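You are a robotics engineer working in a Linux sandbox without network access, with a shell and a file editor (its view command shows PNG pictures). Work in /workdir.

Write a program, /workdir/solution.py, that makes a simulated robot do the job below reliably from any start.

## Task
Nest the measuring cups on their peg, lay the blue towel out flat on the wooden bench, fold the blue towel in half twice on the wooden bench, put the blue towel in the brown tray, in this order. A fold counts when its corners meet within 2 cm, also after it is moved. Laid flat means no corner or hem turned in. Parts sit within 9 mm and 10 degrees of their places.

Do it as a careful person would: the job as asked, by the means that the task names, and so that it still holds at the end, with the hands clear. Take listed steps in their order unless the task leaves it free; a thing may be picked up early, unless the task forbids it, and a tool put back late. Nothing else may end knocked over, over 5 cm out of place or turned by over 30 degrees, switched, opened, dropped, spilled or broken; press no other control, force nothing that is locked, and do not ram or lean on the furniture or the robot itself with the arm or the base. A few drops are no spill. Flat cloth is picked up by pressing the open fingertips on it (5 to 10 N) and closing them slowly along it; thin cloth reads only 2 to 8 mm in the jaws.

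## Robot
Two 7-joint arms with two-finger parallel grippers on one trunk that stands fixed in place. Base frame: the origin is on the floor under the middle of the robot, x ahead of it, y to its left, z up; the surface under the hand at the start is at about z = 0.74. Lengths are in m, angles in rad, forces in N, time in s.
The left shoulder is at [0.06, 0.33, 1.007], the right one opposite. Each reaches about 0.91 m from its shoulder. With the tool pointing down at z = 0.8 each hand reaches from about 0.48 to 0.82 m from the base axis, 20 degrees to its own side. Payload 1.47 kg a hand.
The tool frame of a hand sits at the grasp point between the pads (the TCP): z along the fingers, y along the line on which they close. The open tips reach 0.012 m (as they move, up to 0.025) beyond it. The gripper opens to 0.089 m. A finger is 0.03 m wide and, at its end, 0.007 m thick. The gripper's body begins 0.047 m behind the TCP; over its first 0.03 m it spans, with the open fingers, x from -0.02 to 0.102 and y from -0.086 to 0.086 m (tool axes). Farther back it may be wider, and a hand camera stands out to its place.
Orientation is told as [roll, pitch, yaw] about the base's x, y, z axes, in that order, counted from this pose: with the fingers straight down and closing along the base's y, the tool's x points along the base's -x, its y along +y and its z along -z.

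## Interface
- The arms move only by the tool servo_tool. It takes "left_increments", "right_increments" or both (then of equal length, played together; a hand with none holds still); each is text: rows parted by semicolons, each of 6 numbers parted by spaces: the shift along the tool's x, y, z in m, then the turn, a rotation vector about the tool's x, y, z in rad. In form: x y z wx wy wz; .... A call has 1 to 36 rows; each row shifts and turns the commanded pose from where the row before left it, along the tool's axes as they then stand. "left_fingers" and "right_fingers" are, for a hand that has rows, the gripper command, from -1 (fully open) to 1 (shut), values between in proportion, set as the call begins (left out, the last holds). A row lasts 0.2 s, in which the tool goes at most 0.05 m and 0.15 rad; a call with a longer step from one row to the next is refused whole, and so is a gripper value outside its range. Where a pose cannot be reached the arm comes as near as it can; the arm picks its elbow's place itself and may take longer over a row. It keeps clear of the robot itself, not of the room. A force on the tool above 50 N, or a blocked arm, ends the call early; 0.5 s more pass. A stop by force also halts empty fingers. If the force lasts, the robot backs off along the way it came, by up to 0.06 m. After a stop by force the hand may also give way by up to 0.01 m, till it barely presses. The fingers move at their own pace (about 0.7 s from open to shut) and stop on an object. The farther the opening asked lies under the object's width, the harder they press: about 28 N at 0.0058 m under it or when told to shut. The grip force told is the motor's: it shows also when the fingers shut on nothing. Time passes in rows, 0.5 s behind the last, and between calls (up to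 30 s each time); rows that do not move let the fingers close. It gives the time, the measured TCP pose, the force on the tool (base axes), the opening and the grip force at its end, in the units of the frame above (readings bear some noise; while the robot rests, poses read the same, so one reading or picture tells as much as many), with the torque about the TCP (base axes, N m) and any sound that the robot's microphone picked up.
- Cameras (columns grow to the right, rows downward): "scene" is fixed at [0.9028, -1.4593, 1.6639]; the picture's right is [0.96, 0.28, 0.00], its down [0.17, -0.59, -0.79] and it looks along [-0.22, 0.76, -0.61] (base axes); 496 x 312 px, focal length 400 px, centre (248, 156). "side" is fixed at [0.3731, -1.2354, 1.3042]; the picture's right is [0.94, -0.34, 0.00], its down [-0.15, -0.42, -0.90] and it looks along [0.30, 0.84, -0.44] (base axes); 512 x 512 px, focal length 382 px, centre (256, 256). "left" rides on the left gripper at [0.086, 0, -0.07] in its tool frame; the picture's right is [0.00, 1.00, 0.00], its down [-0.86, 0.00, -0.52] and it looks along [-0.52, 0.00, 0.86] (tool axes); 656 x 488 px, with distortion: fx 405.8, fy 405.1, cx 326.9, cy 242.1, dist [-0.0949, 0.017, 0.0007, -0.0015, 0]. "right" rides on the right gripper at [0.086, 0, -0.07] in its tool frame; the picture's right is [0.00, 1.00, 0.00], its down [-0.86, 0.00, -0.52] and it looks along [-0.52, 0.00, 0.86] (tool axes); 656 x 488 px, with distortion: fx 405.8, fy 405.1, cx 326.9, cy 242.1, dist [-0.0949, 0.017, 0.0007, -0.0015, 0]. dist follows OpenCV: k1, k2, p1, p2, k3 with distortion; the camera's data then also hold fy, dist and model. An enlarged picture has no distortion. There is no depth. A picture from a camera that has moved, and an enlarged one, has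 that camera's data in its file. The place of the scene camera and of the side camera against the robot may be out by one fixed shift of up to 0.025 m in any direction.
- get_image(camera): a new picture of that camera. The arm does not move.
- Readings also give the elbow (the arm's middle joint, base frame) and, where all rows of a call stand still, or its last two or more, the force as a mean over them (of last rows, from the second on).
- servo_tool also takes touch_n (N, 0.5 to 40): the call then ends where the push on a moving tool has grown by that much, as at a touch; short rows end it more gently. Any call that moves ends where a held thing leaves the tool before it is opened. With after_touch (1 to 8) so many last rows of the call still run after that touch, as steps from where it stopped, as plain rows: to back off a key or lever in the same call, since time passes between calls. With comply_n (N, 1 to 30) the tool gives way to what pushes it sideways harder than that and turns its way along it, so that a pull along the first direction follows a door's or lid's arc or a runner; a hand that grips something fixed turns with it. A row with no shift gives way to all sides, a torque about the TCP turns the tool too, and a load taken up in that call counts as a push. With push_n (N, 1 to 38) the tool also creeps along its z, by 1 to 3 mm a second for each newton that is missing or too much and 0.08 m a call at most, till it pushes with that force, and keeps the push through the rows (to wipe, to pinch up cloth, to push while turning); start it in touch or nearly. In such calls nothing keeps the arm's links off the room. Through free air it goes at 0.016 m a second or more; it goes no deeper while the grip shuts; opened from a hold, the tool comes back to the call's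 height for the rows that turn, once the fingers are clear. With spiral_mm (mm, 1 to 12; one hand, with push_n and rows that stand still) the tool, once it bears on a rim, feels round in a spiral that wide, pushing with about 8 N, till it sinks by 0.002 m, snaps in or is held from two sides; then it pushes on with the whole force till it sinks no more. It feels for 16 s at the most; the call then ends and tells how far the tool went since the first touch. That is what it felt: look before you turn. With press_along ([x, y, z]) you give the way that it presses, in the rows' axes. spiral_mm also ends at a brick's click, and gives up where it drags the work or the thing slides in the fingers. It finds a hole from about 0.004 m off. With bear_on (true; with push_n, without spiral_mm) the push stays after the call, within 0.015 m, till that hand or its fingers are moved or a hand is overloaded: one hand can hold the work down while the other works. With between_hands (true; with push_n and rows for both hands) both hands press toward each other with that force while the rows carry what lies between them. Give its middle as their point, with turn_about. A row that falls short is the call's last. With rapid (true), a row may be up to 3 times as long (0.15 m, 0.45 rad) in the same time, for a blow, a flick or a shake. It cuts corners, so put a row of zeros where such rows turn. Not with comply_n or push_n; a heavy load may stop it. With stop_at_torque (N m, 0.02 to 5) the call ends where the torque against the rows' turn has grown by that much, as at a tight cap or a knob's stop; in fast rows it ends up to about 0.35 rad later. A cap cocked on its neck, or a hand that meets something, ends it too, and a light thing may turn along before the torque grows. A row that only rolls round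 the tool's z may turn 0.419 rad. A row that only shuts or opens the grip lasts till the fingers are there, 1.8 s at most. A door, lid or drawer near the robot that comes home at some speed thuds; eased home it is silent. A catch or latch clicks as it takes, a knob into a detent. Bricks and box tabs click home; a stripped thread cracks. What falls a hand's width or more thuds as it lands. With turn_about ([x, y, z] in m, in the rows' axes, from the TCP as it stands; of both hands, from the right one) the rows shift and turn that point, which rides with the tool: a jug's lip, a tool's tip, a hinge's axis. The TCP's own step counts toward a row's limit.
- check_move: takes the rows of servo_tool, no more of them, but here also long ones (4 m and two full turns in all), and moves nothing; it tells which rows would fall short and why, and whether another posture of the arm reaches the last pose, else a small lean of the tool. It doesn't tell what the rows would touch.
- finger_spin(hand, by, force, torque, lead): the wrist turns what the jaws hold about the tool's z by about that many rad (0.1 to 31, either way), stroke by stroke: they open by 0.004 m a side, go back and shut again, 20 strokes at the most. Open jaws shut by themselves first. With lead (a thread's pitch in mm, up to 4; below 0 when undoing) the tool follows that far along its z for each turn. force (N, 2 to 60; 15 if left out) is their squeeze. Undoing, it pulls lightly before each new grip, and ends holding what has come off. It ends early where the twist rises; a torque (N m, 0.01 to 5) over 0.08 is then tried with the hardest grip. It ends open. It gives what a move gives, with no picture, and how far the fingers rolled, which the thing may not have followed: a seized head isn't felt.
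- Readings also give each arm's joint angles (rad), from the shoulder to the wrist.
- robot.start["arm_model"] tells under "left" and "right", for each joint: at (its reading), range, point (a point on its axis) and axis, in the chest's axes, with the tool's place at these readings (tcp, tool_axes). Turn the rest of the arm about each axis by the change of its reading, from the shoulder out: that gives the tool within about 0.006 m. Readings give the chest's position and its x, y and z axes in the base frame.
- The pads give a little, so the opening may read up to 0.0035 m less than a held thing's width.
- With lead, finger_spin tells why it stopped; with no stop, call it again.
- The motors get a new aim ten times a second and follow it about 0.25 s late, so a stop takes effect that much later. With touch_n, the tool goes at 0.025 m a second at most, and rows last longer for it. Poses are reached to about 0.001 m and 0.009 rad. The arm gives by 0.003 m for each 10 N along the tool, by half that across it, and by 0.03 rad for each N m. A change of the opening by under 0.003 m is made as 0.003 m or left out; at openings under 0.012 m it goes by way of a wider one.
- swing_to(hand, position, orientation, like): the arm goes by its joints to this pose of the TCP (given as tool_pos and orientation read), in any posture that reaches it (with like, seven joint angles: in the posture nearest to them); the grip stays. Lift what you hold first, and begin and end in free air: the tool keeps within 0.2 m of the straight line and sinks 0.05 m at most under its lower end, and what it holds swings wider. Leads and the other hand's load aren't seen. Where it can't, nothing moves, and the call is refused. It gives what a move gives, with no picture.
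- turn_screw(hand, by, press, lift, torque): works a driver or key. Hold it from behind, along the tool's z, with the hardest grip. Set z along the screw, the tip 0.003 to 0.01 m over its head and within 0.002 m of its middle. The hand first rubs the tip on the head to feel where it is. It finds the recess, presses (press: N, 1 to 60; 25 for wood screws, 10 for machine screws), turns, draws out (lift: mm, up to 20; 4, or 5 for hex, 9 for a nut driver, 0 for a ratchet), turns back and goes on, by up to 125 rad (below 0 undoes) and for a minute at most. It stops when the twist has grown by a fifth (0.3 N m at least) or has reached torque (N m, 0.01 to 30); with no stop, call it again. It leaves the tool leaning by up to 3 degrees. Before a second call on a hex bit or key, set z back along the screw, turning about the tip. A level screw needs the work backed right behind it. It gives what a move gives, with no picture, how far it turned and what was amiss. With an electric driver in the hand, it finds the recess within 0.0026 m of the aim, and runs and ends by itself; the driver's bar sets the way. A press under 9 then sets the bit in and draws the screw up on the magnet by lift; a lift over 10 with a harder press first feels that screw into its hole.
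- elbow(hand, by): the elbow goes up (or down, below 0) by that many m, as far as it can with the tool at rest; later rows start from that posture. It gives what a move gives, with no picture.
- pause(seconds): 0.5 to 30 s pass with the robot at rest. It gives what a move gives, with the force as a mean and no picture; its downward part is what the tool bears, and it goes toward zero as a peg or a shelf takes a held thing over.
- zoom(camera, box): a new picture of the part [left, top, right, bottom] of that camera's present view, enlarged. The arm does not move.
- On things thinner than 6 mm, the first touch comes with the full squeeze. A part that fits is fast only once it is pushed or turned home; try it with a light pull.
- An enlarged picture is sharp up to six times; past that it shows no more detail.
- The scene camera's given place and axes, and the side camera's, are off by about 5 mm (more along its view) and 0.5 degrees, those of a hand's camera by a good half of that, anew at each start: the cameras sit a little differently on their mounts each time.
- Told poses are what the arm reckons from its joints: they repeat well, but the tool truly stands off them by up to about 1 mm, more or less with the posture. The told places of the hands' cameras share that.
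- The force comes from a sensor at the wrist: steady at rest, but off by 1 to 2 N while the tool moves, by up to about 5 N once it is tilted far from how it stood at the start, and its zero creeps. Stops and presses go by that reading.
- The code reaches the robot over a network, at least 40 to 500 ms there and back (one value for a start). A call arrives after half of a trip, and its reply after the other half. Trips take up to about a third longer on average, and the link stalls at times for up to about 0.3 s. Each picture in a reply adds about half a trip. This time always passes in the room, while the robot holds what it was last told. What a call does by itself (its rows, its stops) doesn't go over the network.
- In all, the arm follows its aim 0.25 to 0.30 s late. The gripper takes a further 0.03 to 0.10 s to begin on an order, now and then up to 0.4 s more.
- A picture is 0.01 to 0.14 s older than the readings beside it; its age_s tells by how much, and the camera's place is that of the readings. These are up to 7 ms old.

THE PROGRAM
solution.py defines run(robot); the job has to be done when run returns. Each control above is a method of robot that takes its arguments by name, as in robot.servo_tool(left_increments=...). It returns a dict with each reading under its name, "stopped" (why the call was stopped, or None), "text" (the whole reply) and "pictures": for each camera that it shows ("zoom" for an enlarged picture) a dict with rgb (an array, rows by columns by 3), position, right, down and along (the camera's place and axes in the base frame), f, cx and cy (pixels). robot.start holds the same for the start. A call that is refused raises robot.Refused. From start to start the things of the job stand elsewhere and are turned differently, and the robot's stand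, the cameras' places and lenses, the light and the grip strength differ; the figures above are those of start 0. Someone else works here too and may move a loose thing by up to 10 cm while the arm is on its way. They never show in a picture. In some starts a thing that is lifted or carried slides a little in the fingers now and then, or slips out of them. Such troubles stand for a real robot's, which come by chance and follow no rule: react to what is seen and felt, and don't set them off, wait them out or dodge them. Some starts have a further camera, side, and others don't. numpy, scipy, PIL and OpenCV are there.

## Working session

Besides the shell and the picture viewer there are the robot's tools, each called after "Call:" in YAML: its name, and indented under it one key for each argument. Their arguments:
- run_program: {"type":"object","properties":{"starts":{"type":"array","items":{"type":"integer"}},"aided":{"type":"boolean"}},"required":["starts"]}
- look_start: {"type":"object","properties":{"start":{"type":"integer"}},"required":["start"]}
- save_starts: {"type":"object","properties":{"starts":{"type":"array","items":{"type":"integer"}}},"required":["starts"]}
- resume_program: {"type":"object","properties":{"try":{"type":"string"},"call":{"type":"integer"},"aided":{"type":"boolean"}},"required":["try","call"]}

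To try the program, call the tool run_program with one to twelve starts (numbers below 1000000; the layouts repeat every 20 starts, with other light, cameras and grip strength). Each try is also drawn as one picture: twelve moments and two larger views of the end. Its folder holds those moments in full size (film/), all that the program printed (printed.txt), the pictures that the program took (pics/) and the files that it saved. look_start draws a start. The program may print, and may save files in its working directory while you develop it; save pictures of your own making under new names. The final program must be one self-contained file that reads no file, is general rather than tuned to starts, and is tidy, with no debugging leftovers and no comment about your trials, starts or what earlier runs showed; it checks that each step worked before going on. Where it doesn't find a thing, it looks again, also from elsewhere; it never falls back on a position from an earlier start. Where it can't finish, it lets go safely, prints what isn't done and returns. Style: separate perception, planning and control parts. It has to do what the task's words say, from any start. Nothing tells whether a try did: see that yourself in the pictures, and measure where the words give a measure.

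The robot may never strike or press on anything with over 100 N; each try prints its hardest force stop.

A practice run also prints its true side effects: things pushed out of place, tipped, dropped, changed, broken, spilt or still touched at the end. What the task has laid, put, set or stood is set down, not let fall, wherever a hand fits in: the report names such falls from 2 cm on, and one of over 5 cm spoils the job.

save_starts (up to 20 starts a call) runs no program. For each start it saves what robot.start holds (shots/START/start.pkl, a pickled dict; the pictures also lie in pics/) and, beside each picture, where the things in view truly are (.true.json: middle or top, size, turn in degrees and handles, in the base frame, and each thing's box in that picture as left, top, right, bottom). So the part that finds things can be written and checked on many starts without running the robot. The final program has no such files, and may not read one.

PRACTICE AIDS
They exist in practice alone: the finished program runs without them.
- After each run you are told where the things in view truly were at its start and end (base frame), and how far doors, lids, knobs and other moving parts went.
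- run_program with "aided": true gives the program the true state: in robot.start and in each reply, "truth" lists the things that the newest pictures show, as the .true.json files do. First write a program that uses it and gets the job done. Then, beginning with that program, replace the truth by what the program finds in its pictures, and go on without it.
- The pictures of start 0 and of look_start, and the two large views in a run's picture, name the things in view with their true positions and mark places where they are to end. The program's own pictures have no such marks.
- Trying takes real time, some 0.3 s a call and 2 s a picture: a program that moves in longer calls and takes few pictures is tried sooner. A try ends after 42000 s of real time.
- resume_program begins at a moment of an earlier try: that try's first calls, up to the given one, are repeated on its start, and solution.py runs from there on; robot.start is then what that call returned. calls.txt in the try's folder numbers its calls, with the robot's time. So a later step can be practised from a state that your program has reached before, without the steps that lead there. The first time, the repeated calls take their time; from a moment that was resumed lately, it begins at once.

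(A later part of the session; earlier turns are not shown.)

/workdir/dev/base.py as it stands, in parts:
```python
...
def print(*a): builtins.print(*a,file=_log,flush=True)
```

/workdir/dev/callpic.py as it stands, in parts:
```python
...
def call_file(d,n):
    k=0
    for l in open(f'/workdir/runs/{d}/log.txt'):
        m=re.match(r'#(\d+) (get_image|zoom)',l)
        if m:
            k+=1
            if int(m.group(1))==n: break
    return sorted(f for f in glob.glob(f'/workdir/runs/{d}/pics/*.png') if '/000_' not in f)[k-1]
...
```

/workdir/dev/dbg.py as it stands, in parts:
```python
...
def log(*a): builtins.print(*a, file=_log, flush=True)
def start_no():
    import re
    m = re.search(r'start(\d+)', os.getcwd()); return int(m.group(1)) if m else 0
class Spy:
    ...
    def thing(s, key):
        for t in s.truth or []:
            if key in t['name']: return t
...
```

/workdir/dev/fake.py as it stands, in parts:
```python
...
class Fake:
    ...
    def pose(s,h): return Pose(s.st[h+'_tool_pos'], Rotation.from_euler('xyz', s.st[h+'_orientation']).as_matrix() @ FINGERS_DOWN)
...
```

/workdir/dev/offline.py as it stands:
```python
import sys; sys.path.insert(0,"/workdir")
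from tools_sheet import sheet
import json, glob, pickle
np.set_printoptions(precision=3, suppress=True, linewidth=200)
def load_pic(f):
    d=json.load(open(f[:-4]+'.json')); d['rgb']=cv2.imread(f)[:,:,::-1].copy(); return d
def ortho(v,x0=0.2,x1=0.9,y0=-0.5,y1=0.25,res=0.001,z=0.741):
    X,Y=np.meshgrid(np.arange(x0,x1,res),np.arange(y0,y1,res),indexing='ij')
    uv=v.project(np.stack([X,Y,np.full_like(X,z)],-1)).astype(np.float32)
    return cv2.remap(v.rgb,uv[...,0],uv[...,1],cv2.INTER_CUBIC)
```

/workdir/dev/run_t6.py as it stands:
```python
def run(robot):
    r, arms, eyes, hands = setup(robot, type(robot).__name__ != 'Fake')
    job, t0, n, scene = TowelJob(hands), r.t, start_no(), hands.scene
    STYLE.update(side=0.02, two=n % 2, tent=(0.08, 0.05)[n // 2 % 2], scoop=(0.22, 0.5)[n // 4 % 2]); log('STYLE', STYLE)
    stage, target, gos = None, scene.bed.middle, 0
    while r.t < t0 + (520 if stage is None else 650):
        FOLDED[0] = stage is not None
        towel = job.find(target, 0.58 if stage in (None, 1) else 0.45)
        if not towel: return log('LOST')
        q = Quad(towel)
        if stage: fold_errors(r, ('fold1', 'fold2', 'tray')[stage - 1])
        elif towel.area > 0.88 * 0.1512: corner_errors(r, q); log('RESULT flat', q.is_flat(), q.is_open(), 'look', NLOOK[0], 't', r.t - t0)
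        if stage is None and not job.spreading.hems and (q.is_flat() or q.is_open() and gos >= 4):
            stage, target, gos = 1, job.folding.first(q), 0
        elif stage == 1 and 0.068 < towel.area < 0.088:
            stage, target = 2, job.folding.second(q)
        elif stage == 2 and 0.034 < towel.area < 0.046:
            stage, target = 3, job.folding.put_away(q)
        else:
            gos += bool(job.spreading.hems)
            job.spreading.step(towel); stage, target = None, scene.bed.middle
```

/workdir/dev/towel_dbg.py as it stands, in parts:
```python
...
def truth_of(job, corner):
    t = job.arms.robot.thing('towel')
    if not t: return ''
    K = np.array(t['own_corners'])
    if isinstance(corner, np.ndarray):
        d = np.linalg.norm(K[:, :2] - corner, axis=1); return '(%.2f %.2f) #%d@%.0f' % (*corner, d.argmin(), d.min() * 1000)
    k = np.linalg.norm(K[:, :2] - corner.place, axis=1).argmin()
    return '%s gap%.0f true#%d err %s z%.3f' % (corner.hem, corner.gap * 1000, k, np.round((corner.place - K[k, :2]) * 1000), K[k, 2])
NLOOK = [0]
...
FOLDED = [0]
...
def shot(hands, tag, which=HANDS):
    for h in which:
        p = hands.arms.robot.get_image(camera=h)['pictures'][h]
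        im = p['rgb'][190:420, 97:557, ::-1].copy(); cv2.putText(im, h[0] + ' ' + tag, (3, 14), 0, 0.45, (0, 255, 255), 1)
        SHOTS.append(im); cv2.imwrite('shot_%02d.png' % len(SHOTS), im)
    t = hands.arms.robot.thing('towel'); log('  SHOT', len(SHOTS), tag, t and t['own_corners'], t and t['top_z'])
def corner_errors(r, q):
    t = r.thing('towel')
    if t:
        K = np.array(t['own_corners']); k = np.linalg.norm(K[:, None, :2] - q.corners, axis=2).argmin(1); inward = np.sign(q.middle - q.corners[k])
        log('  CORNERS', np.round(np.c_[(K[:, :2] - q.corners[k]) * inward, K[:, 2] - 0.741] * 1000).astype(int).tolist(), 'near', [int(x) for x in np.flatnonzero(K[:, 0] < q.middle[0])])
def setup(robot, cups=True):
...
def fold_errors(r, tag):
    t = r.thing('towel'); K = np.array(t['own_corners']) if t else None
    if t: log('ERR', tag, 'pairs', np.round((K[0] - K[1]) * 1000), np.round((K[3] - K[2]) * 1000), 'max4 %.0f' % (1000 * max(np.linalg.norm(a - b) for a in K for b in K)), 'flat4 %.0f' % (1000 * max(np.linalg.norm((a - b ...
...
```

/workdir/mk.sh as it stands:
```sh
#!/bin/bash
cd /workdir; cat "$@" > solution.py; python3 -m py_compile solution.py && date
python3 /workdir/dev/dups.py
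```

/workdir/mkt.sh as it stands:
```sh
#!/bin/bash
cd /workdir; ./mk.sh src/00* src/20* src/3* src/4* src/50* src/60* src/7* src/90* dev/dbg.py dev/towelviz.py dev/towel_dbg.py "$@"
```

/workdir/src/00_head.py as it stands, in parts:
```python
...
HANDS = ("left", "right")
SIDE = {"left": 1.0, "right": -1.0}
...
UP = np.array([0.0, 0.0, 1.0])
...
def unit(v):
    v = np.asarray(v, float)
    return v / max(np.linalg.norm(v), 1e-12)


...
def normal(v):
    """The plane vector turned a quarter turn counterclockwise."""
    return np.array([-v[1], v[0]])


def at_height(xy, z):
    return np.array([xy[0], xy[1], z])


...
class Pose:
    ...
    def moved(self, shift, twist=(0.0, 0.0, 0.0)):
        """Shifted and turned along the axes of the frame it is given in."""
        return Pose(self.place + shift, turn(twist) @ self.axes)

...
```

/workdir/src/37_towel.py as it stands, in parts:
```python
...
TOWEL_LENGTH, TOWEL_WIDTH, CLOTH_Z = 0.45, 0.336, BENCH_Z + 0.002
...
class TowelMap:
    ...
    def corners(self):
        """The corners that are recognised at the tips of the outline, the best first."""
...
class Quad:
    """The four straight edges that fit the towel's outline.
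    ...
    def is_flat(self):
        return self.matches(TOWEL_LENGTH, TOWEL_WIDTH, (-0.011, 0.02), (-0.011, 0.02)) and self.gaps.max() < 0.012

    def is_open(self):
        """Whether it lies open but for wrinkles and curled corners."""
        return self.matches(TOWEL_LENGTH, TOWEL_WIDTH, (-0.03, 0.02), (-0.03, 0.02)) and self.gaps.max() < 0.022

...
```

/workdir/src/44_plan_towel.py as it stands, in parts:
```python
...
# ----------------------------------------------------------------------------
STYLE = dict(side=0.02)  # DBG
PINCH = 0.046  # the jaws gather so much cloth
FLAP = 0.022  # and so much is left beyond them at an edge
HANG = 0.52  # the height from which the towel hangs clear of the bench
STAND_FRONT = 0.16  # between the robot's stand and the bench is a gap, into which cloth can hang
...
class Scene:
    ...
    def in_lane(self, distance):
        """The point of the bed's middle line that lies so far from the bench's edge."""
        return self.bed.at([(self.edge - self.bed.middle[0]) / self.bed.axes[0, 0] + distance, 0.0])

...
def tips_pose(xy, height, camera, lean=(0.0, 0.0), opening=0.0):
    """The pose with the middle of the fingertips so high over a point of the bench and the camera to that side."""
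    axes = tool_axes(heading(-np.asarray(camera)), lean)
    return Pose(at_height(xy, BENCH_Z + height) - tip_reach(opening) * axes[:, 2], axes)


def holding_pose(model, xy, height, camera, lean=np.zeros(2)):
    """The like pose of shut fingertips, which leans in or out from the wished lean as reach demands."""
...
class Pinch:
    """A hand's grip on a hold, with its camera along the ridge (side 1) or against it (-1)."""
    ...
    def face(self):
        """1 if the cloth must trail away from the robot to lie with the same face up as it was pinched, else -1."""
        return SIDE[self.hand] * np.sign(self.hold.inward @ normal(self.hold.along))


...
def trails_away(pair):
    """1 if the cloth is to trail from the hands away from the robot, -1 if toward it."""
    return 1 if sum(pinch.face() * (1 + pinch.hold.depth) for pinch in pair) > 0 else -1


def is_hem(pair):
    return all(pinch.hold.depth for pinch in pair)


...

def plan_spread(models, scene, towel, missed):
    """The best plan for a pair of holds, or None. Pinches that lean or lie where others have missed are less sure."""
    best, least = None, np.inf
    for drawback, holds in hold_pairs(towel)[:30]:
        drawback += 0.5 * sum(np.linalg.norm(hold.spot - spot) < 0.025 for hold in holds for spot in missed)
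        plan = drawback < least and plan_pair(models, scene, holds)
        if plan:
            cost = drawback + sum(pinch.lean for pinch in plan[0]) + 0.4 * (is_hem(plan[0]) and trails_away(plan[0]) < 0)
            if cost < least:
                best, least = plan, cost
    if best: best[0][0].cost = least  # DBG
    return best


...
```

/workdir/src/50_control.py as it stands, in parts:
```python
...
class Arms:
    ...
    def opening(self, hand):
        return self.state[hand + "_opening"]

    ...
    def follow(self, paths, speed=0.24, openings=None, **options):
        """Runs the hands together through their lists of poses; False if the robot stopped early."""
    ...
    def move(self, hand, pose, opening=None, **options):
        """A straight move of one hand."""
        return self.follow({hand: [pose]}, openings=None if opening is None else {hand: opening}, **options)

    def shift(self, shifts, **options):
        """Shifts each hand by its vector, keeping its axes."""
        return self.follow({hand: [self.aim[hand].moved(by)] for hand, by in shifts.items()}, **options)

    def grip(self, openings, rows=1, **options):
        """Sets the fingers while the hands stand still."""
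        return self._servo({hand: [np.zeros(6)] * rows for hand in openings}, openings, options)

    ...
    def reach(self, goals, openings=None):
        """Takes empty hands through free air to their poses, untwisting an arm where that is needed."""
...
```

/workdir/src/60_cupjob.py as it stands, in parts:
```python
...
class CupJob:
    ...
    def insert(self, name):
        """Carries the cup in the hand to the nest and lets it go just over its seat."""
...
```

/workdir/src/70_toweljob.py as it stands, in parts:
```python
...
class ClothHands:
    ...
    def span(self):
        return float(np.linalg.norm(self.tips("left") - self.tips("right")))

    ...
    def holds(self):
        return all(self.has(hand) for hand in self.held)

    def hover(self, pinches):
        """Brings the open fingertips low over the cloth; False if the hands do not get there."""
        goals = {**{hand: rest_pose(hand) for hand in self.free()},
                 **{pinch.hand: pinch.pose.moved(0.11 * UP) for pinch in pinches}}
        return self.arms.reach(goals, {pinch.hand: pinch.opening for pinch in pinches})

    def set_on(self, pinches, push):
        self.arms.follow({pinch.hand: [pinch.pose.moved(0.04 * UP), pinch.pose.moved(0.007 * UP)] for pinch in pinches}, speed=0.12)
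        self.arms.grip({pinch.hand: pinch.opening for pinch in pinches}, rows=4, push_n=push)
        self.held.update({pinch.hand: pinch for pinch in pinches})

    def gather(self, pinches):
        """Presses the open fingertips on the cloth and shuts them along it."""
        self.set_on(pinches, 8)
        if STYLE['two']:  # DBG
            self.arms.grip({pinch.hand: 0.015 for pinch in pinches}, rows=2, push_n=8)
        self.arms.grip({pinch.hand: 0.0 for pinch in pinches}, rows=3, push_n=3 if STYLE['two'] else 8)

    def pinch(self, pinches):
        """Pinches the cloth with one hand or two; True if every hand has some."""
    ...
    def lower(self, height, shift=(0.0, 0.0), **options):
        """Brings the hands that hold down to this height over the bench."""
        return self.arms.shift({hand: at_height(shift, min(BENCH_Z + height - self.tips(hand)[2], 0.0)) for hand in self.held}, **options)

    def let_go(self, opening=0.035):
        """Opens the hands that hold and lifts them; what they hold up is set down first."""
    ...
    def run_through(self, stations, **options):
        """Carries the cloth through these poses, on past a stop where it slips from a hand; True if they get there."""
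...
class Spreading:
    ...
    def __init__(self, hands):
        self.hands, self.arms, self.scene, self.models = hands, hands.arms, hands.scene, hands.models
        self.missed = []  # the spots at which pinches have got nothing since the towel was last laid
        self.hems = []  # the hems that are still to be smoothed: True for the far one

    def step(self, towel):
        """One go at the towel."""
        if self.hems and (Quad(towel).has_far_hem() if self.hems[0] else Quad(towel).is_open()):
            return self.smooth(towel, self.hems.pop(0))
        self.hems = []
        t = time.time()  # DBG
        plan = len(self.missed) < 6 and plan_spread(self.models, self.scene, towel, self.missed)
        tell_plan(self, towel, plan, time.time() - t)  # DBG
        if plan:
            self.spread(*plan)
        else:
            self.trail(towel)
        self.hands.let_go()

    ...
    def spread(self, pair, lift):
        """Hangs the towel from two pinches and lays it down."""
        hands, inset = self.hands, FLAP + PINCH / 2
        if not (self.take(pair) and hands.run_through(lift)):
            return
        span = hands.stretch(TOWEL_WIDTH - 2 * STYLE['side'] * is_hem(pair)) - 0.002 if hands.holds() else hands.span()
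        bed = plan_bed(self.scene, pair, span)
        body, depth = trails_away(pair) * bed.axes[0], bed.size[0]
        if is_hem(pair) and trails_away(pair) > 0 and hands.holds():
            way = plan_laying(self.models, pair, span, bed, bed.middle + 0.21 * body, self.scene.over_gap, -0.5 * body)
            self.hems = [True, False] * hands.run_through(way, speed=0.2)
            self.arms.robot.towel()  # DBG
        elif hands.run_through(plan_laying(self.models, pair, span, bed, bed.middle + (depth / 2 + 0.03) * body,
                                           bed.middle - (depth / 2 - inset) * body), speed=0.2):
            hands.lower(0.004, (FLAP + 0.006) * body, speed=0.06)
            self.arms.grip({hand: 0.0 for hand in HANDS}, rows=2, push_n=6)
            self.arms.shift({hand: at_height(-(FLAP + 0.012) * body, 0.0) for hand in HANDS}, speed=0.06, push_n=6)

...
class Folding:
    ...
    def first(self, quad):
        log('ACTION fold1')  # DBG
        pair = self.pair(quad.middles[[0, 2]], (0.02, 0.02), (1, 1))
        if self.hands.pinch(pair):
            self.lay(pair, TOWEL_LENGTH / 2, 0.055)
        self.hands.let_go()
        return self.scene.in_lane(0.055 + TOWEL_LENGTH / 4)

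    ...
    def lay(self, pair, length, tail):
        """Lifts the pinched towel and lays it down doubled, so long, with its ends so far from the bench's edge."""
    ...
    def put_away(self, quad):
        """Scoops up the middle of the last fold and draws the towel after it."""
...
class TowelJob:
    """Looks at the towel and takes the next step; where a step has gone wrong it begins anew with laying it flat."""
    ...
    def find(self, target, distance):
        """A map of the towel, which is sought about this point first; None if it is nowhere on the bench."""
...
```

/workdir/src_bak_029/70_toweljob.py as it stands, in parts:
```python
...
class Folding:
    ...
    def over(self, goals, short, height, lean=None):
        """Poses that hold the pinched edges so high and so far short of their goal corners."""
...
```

```bash
cd /workdir; python3 - <<'EOF'
s=open('src/44_plan_towel.py').read()
s=s.replace("""    return 1 if sum(pinch.face() * (1 + pinch.hold.depth) for pinch in pair) > 0 else -1
""","""    return 1 if is_hem(pair) or sum(pinch.face() * (1 + pinch.hold.depth) for pinch in pair) > 0 else -1
""")
s=s.replace('''def plan_spread(models, scene, towel, missed):
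    """The best plan for a pair of holds, or None. Pinches that lean or lie where others have missed are less sure."""
''','''def plan_spread(models, scene, towel, missed, turn_over):
    """The best plan for a pair of holds, or None. Pinches that lean or lie where others have missed are less sure.

    A hem on the near side is preferred, unless the towel is to be turned over.
    """
''')
s=s.replace("""            cost = drawback + sum(pinch.lean for pinch in plan[0]) + 0.4 * (is_hem(plan[0]) and trails_away(plan[0]) < 0)
""","""            far = sum(pinch.face() for pinch in plan[0]) < 0
            cost = drawback + sum(pinch.lean for pinch in plan[0]) + 0.4 * (is_hem(plan[0]) and far != turn_over)
""")
s=s.replace("STYLE = dict(side=0.02)  # DBG","STYLE = dict(two=1)  # DBG")
s=s.replace("STYLE['side']","INSET").replace("HANG = 0.52","INSET = 0.02  # the jaws' middle lies so far from the cloth's edge at their side\nHANG = 0.52")
open('src/44_plan_towel.py','w').write(s)
s=open('src/70_toweljob.py').read()
s=s.replace("STYLE['side']","INSET")
s=s.replace("""        if STYLE['two']:  # DBG
            self.arms.grip({pinch.hand: 0.015 for pinch in pinches}, rows=2, push_n=8)
        self.arms.grip({pinch.hand: 0.0 for pinch in pinches}, rows=3, push_n=3 if STYLE['two'] else 8)
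""","""        for opening in ((0.015,), (0.037, 0.028, 0.019, 0.012))[STYLE['two'] - 1]:
            self.arms.grip({pinch.hand: opening for pinch in pinches}, rows=1 + (STYLE['two'] == 1), push_n=8)
        self.arms.grip({pinch.hand: 0.0 for pinch in pinches}, rows=3, push_n=3)
""")
s=s.replace("""        self.hems = []  # the hems that are still to be smoothed: True for the far one
""","""        self.hems = []  # the hems that are still to be smoothed: True for the far one
        self.goes = 0  # how often it has been laid down by a hem
""")
s=s.replace("plan_spread(self.models, self.scene, towel, self.missed)","plan_spread(self.models, self.scene, towel, self.missed, self.goes % 2 == 1)")
s=s.replace("if is_hem(pair) and trails_away(pair) > 0 and hands.holds():","if is_hem(pair) and hands.holds():")
s=s.replace("""            self.hems = [True, False] * hands.run_through(way, speed=0.2)
""","""            self.hems, self.goes = [True, False] * hands.run_through(way, speed=0.2), self.goes + 1
""")
open('src/70_toweljob.py','w').write(s)
EOF
cat > dev/run_e7.py <<'EOF'
def steps(arms, hand, openings, push):
    for w in openings: arms.grip({hand: w}, rows=1 if w else 3, push_n=push if w else min(push, 3))
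def tent(hands, closed, h0, h1):
    hands.arms.shift({'left': at_height(closed.hold.along * (h1 ** 2 - h0 ** 2) / 0.36, h1 - h0)}, speed=0.1)
def opened_pinch(base, opening, height=0.0):
    return Pinch('right', base.hold, base.side, opening, height=height)
def variant(hands, name, closed, base):
    arms = hands.arms
    width = dict(A=.05, B=.08, C=.085, D=.046, E=.07, F=.05, G=.046, H=.08, I=.046, J=.046)[name]
    op = opened_pinch(base, width)
    if not hands.hover([closed, op]): return False
    arms.follow({p.hand: [p.pose.moved(0.05 * UP)] for p in (closed, op)}, speed=0.12)
    down = lambda a, b, n: list(np.linspace(a, b, n + 1)[1:])
    if name == 'G':
        hands.set_on([closed, op], 8)
        for w in down(.046, .012, 6): arms.grip({h: w for h in HANDS}, rows=1, push_n=8)
        arms.grip({h: 0.0 for h in HANDS}, rows=3, push_n=3); return True
    hands.gather([closed])
    if name in 'IJ':
        hands.set_on([op], 6 if name == 'I' else 4)
    tent(hands, closed, 0, dict(A=.035, B=.06, C=.08, D=.06, E=.06, F=.03, H=.11, I=.05, J=.03)[name])
    shot(hands, name + ' tent', ['right']); log('  CLOSED', arms.opening('left'))
    if name == 'A': hands.set_on([op], 4); steps(arms, 'right', down(.05, .012, 4) + [0], 4)
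    if name == 'B':
        hands.set_on([op], 3); steps(arms, 'right', down(.08, .048, 4), 3); arms.shift({'right': 0.011 * UP}, speed=0.1); arms.grip({'right': 0.015}); arms.grip({'right': 0.0}, rows=2)
    if name in 'CH':
        hands.held['right'] = op
        arms.move('right', Pinch('right', base.hold, base.side, 0.0, height=0.007 if name == 'C' else 0.014).pose, speed=0.1)
        for w in (.05, .02, 0.0): arms.grip({'right': w}, rows=1 if w else 2)
    if name == 'D': hands.set_on([op], 3); steps(arms, 'right', down(.046, .012, 4) + [0], 3)
    if name == 'E': hands.set_on([op], 5); steps(arms, 'right', down(.07, .012, 6) + [0], 5)
    if name == 'F':
        hands.set_on([op], 4); steps(arms, 'right', down(.05, .025, 3), 4); tent(hands, closed, .03, .07); steps(arms, 'right', [.012, 0], 2)
    if name == 'I': steps(arms, 'right', down(.046, .012, 4) + [0], 6)
    if name == 'J':
        for w, a, b in ((.038, .03, .05), (.029, .05, .065), (.02, .065, .075)):
            steps(arms, 'right', [w], 4); tent(hands, closed, a, b)
        steps(arms, 'right', [.012, 0], 4)
    return True
def measure(hands, pair, tag, top):
    t = hands.arms.robot.thing('towel'); K = np.array(t['own_corners']); h = pair[1].hold
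    left = normal(h.along); d = np.c_[(K[:, :2] - h.spot) @ left, (K[:, :2] - h.spot) @ h.along, K[:, 2] - 0.741] * 1000
    order = sorted(range(4), key=lambda k: (k not in top, d[k, 0] < 0))
    log('  M', tag, 'TL,TR,BL,BR', np.abs(d[order, 0]).round().astype(int).tolist(), 'x', d[order, 1].round().astype(int).tolist(), 'z', d[order, 2].round().astype(int).tolist(), 'op', hands.arms.opening('left'), hands.arms.opening('right'))
def restretch(job, q, far):
    hands, arms = job.hands, job.hands.arms; shut = {h: 0.0 for h in HANDS}
    way = unit(q.middles[3] - q.middles[1]); C = q.corners.copy()
    if not far:
        arms.robot.towel(); K = np.array(arms.robot.thing('towel')['own_corners'])[:, :2]; K = K[np.argsort(-K[:, 1])]
        C[1], C[2] = K[:2].mean(0), K[2:].mean(0)
    ends = C[[0, 3] if far else [1, 2]]; slack = TOWEL_WIDTH + 0.008 - np.linalg.norm(ends[0] - ends[1]); moves = {}
    for hand, c in zip(HANDS, ends):
        aside = SIDE[hand] * normal(way); spot = c - 0.015 * aside + (-0.04 if far else 0.03) * way; shift = aside * max(slack, 0.004) / 2
        moves[hand] = holding_pose(hands.models[hand], spot + shift, 0.0, -aside).moved(at_height(-shift, 0.0)), at_height(shift, 0.0)
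    if arms.reach({h: p.moved(0.07 * UP) for h, (p, _) in moves.items()}, shut):
        arms.follow({h: [p.moved(0.007 * UP)] for h, (p, _) in moves.items()}, speed=0.15)
        arms.grip(shut, rows=4, push_n=5)
        arms.shift({h: s for h, (_, s) in moves.items()}, speed=0.05, push_n=5)
    arms.shift({h: 0.07 * UP for h in HANDS})
def run(robot):
    r, arms, eyes, hands = setup(robot, type(robot).__name__ != 'Fake')
    job, t0, n, scene = TowelJob(hands), r.t, start_no(), hands.scene
    STYLE.update(two=1 + n % 2, scoop=0.22); log('STYLE', STYLE)
    names = 'ABCDEFGHIJ'; todo = [names[(n * 7 + k * (1, 3, 7, 9)[n % 4]) % 10] for k in range(10)]
    stage, target, top = None, scene.bed.middle, None
    while r.t < (800 if stage is None else 1150) and todo:
        FOLDED[0] = stage is not None
        towel = job.find(target, 0.58)
        if not towel: return log('LOST')
        q = Quad(towel)
        if stage: fold_errors(r, ('fold1', 'fold2', 'tray')[stage - 1])
        elif towel.area > 0.88 * 0.1512: corner_errors(r, q); log('RESULT flat', q.is_flat(), q.is_open(), 'look', NLOOK[0], 't', r.t - t0)
        if stage is None and not job.spreading.hems and (q.is_flat() or q.is_open() and job.spreading.goes >= 3):
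            K = np.array(r.thing('towel')['own_corners']) if r.truth else np.zeros((4, 3)); top = list(np.argsort(K[:, 0])[:2])
            stage, target = 1, job.folding.first(q)
        elif stage == 1 and 0.064 < towel.area < 0.088:
            name = todo.pop(0); inset = (0.02, 0.012)[len(todo) % 2]
            log('ACTION test', name, 'inset', inset, 'two', STYLE['two'])
            pair = job.folding.pair(q.middles[[3, 1]], (inset, 0.03), (-1, 1))
            if r.truth: measure(hands, pair, name + ' before', top)
            if variant(hands, name, *pair):
                shot(hands, name + ' both', ['right'])
                if r.truth: measure(hands, pair, name + ' both', top)
                if todo and r.t < 1060:
                    arms.follow({p.hand: [Pinch(p.hand, p.hold, p.side, 0.0, height=0.05).pose.moved(at_height(-0.002 * p.hold.along * 0, 0))] for p in pair}, speed=0.1)
                    shot(hands, name + ' lifted', ['right'])
                    if r.truth: measure(hands, pair, name + ' lifted', top)
                    hands.lower(0.02, speed=0.1); hands.let_go(0.06)
                    q = Quad(job.find(target, 0.58)); restretch(job, q, True); restretch(job, q, False)
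                else:
                    job.folding.lay(pair, TOWEL_WIDTH / 2, 0.14); stage, target, todo = 2, scene.in_lane(0.14 + TOWEL_WIDTH / 4), ['end']
        elif stage == 2 and 0.034 < towel.area < 0.046:
            stage, target = 3, job.folding.put_away(q)
        elif stage in (2, 3):
            break
        else:
            job.spreading.step(towel); stage, target = None, scene.bed.middle
EOF
./mkt.sh dev/run_e7.py; P=030_start1/pics; sed -i 's/^def restretch(job, q, far):/def restretch(job, q, far):\n    if not job.hands.arms.robot.truth: far = True/' dev/run_e7.py;  ./mkt.sh dev/run_e7.py; ls runs/035_start6/pics | tail -30; grep -n "LOOK" runs/035_start6/log.txt | cut -c1-60
```

```text
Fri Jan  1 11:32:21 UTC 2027
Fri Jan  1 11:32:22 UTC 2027
246_zoom.json
246_zoom.png
252_right.json
252_right.png
261_scene.json
261_scene.png
269_right.json
269_right.png
278_scene.json
278_scene.png
286_right.json
286_right.png
296_right.json
296_right.png
305_scene.json
305_scene.png
313_right.json
313_right.png
322_scene.json
322_scene.png
324_scene.json
324_scene.png
328_right.json
328_right.png
338_right.json
338_right.png
346_scene.json
346_scene.png
348_scene.json
348_scene.png
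136:LOOK 1 call 92 t=153 held [] area 0.263 open 0.26 [] [[0
157:LOOK 2 call 108 t=196 held [] area 0.422 open 0.42 [('0.
178:LOOK 3 call 124 t=240 held [] area 0.593 open 0.59 [('0.
198:LOOK 4 call 138 t=278 held [] area 0.792 open 0.8 [('0.9
209:LOOK 5 call 147 t=302 held [] area 1.017 open 1.0 [('0.9
221:LOOK 6 call 154 t=316 held [] area 1.018 open 1.0 [('1.0
248:LOOK 7 call 172 t=356 held [] area 0.515 open 0.51  [[0.
285:LOOK 8 call 199 t=403 held [] area 0.264 open 0.25  [[0.
309:LOOK 9 call 216 t=434 held [] area 0.277 open 0.27  [[0.
332:LOOK 10 call 232 t=481 held [] area 0.452 open 0.44 [('0
353:LOOK 11 call 248 t=522 held [] area 0.740 open 0.74 [('0
365:LOOK 12 call 257 t=547 held [] area 0.729 open 0.72 [('0
386:LOOK 13 call 273 t=589 held [] area 0.651 open 0.64 [('0
406:LOOK 14 call 287 t=630 held [] area 0.785 open 0.8 [('0.
417:LOOK 15 call 296 t=654 held [] area 1.015 open 1.0 [('0.
```

```bash
cd /workdir; python3 - <<'EOF'
import sys; sys.path.insert(0,'dev'); from callpic import call_file
for n in (92,124,138,147,154,172,199,216): print(n, call_file('035_start6',n))
EOF
```

```text
92 /workdir/runs/035_start6/pics/112_right.png
124 /workdir/runs/035_start6/pics/150_right.png
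138 /workdir/runs/035_start6/pics/166_right.png
147 /workdir/runs/035_start6/pics/177_right.png
154 /workdir/runs/035_start6/pics/184_right.png
172 /workdir/runs/035_start6/pics/204_right.png
199 /workdir/runs/035_start6/pics/234_right.png
216 /workdir/runs/035_start6/pics/252_right.png
```

```bash
cd /workdir; P=035_start6/pics; H=$P/204_right.png; timeout 500 python3 dev/fake.py 035_start6 $P/150_right.png $P/166_right.png $P/177_right.png $P/184_right.png $H $H $H $H $H $H $H $H $H $H $H $H $H $H $H $H $H $H $H $H $H $H $H $H $H $H $H $H $H $H $H $H $H $H $H $H $H $H $H $H  2>&1 | tail; grep -v "^#" tmp/fake_start1/log.txt | cut -c1-150 | grep -v "QUAD\|SHOT" | tail -50
```

```text
  PINCH {'left': 0.0035, 'right': 0.0035} [0.0, 0.1]
  SPAN 0.296 of 0.296 [0. 0. 0.] [0. 0. 0.]
LOOK 2 call 31 t=43 held [] area 0.791 open None [('0.98', ''), ('0.98', ''), ('0.72', '')] None
ACTION smooth far [array([132.,  -1.]), array([130.,  -0.])]
LOOK 3 call 38 t=57 held [] area 1.017 open None [('0.99', ''), ('0.98', ''), ('0.98', ''), ('0.99', '')] None
RESULT flat True True look 3 t 48.199999999999996
ACTION smooth near [array([-6., -1.]), array([-4.,  1.])]
LOOK 4 call 45 t=68 held [] area 1.018 open None [('0.99', ''), ('0.99', ''), ('0.98', ''), ('0.97', '')] None
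RESULT flat True True look 4 t 59.39999999999999
ACTION fold1
  PINCH {'left': 0.0035, 'right': 0.0035} [0.0, 0.1]
LOOK 5 call 64 t=96 held [] area 0.515 open None  None
ACTION test H inset 0.012 two 2
  CLOSED 0.0035
LOOK 6 call 89 t=124 held [] area 0.515 open None  None
LOOK 7 call 102 t=141 held [] area 0.515 open None  None
ACTION test A inset 0.02 two 2
  CLOSED 0.0035
LOOK 8 call 130 t=170 held [] area 0.515 open None  None
LOOK 9 call 143 t=187 held [] area 0.515 open None  None
ACTION test D inset 0.012 two 2
  CLOSED 0.0035
LOOK 10 call 171 t=217 held [] area 0.515 open None  None
LOOK 11 call 184 t=234 held [] area 0.515 open None  None
ACTION test G inset 0.02 two 2
LOOK 12 call 205 t=258 held [] area 0.515 open None  None
LOOK 13 call 218 t=274 held [] area 0.515 open None  None
ACTION test J inset 0.012 two 2
  CLOSED 0.0035
LOOK 14 call 249 t=307 held [] area 0.515 open None  None
LOOK 15 call 262 t=323 held [] area 0.515 open None  None
ACTION test C inset 0.02 two 2
  CLOSED 0.0035
LOOK 16 call 287 t=350 held [] area 0.515 open None  None
LOOK 17 call 300 t=367 held [] area 0.515 open None  None
ACTION test F inset 0.012 two 2
  CLOSED 0.0035
LOOK 18 call 329 t=398 held [] area 0.515 open None  None
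LOOK 19 call 342 t=414 held [] area 0.515 open None  None
ACTION test I inset 0.02 two 2
  CLOSED 0.0035
LOOK 20 call 370 t=445 held [] area 0.515 open None  None
LOOK 21 call 383 t=461 held [] area 0.515 open None  None
ACTION test B inset 0.012 two 2
  CLOSED 0.0035
LOOK 22 call 413 t=493 held [] area 0.515 open None  None
LOOK 23 call 426 t=509 held [] area 0.515 open None  None
ACTION test E inset 0.02 two 2
  CLOSED 0.0035
LOOK 24 call 458 t=548 held [] area 0.515 open None  None
```

```bash
cd /workdir; python3 - <<'EOF'
s=open('dev/run_e7.py').read()
s=s.replace("""                    arms.follow({p.hand: [Pinch(p.hand, p.hold, p.side, 0.0, height=0.05).pose.moved(at_height(-0.002 * p.hold.along * 0, 0))] for p in pair}, speed=0.1)
""","""                    spots = {'right': pair[1].hold.spot, 'left': pair[1].hold.spot + (hands.span() - 0.003) * pair[1].hold.along}
                    arms.follow({p.hand: [tips_pose(spots[p.hand], 0.05, p.side * p.hold.along)] for p in pair}, speed=0.1)
""")
open('dev/run_e7.py','w').write(s)
EOF
./mkt.sh dev/run_e7.py; P=035_start6/pics; H=$P/204_right.png; timeout 500 python3 dev/fake.py 035_start6 $P/184_right.png $H $H $H $H $H $H $H $H $H $H $H $H $H $H $H $H $H $H $H $H $H $H $H $H $H $H $H $H $H $H $H $H $H $H $H $H $H $H $H $H  2>&1 | tail; grep -c "ACTION test" tmp/fake_start1/log.txt; rm -rf src_bak_038; cp -r src src_bak_038
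```

```text
10
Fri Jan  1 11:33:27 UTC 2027
```

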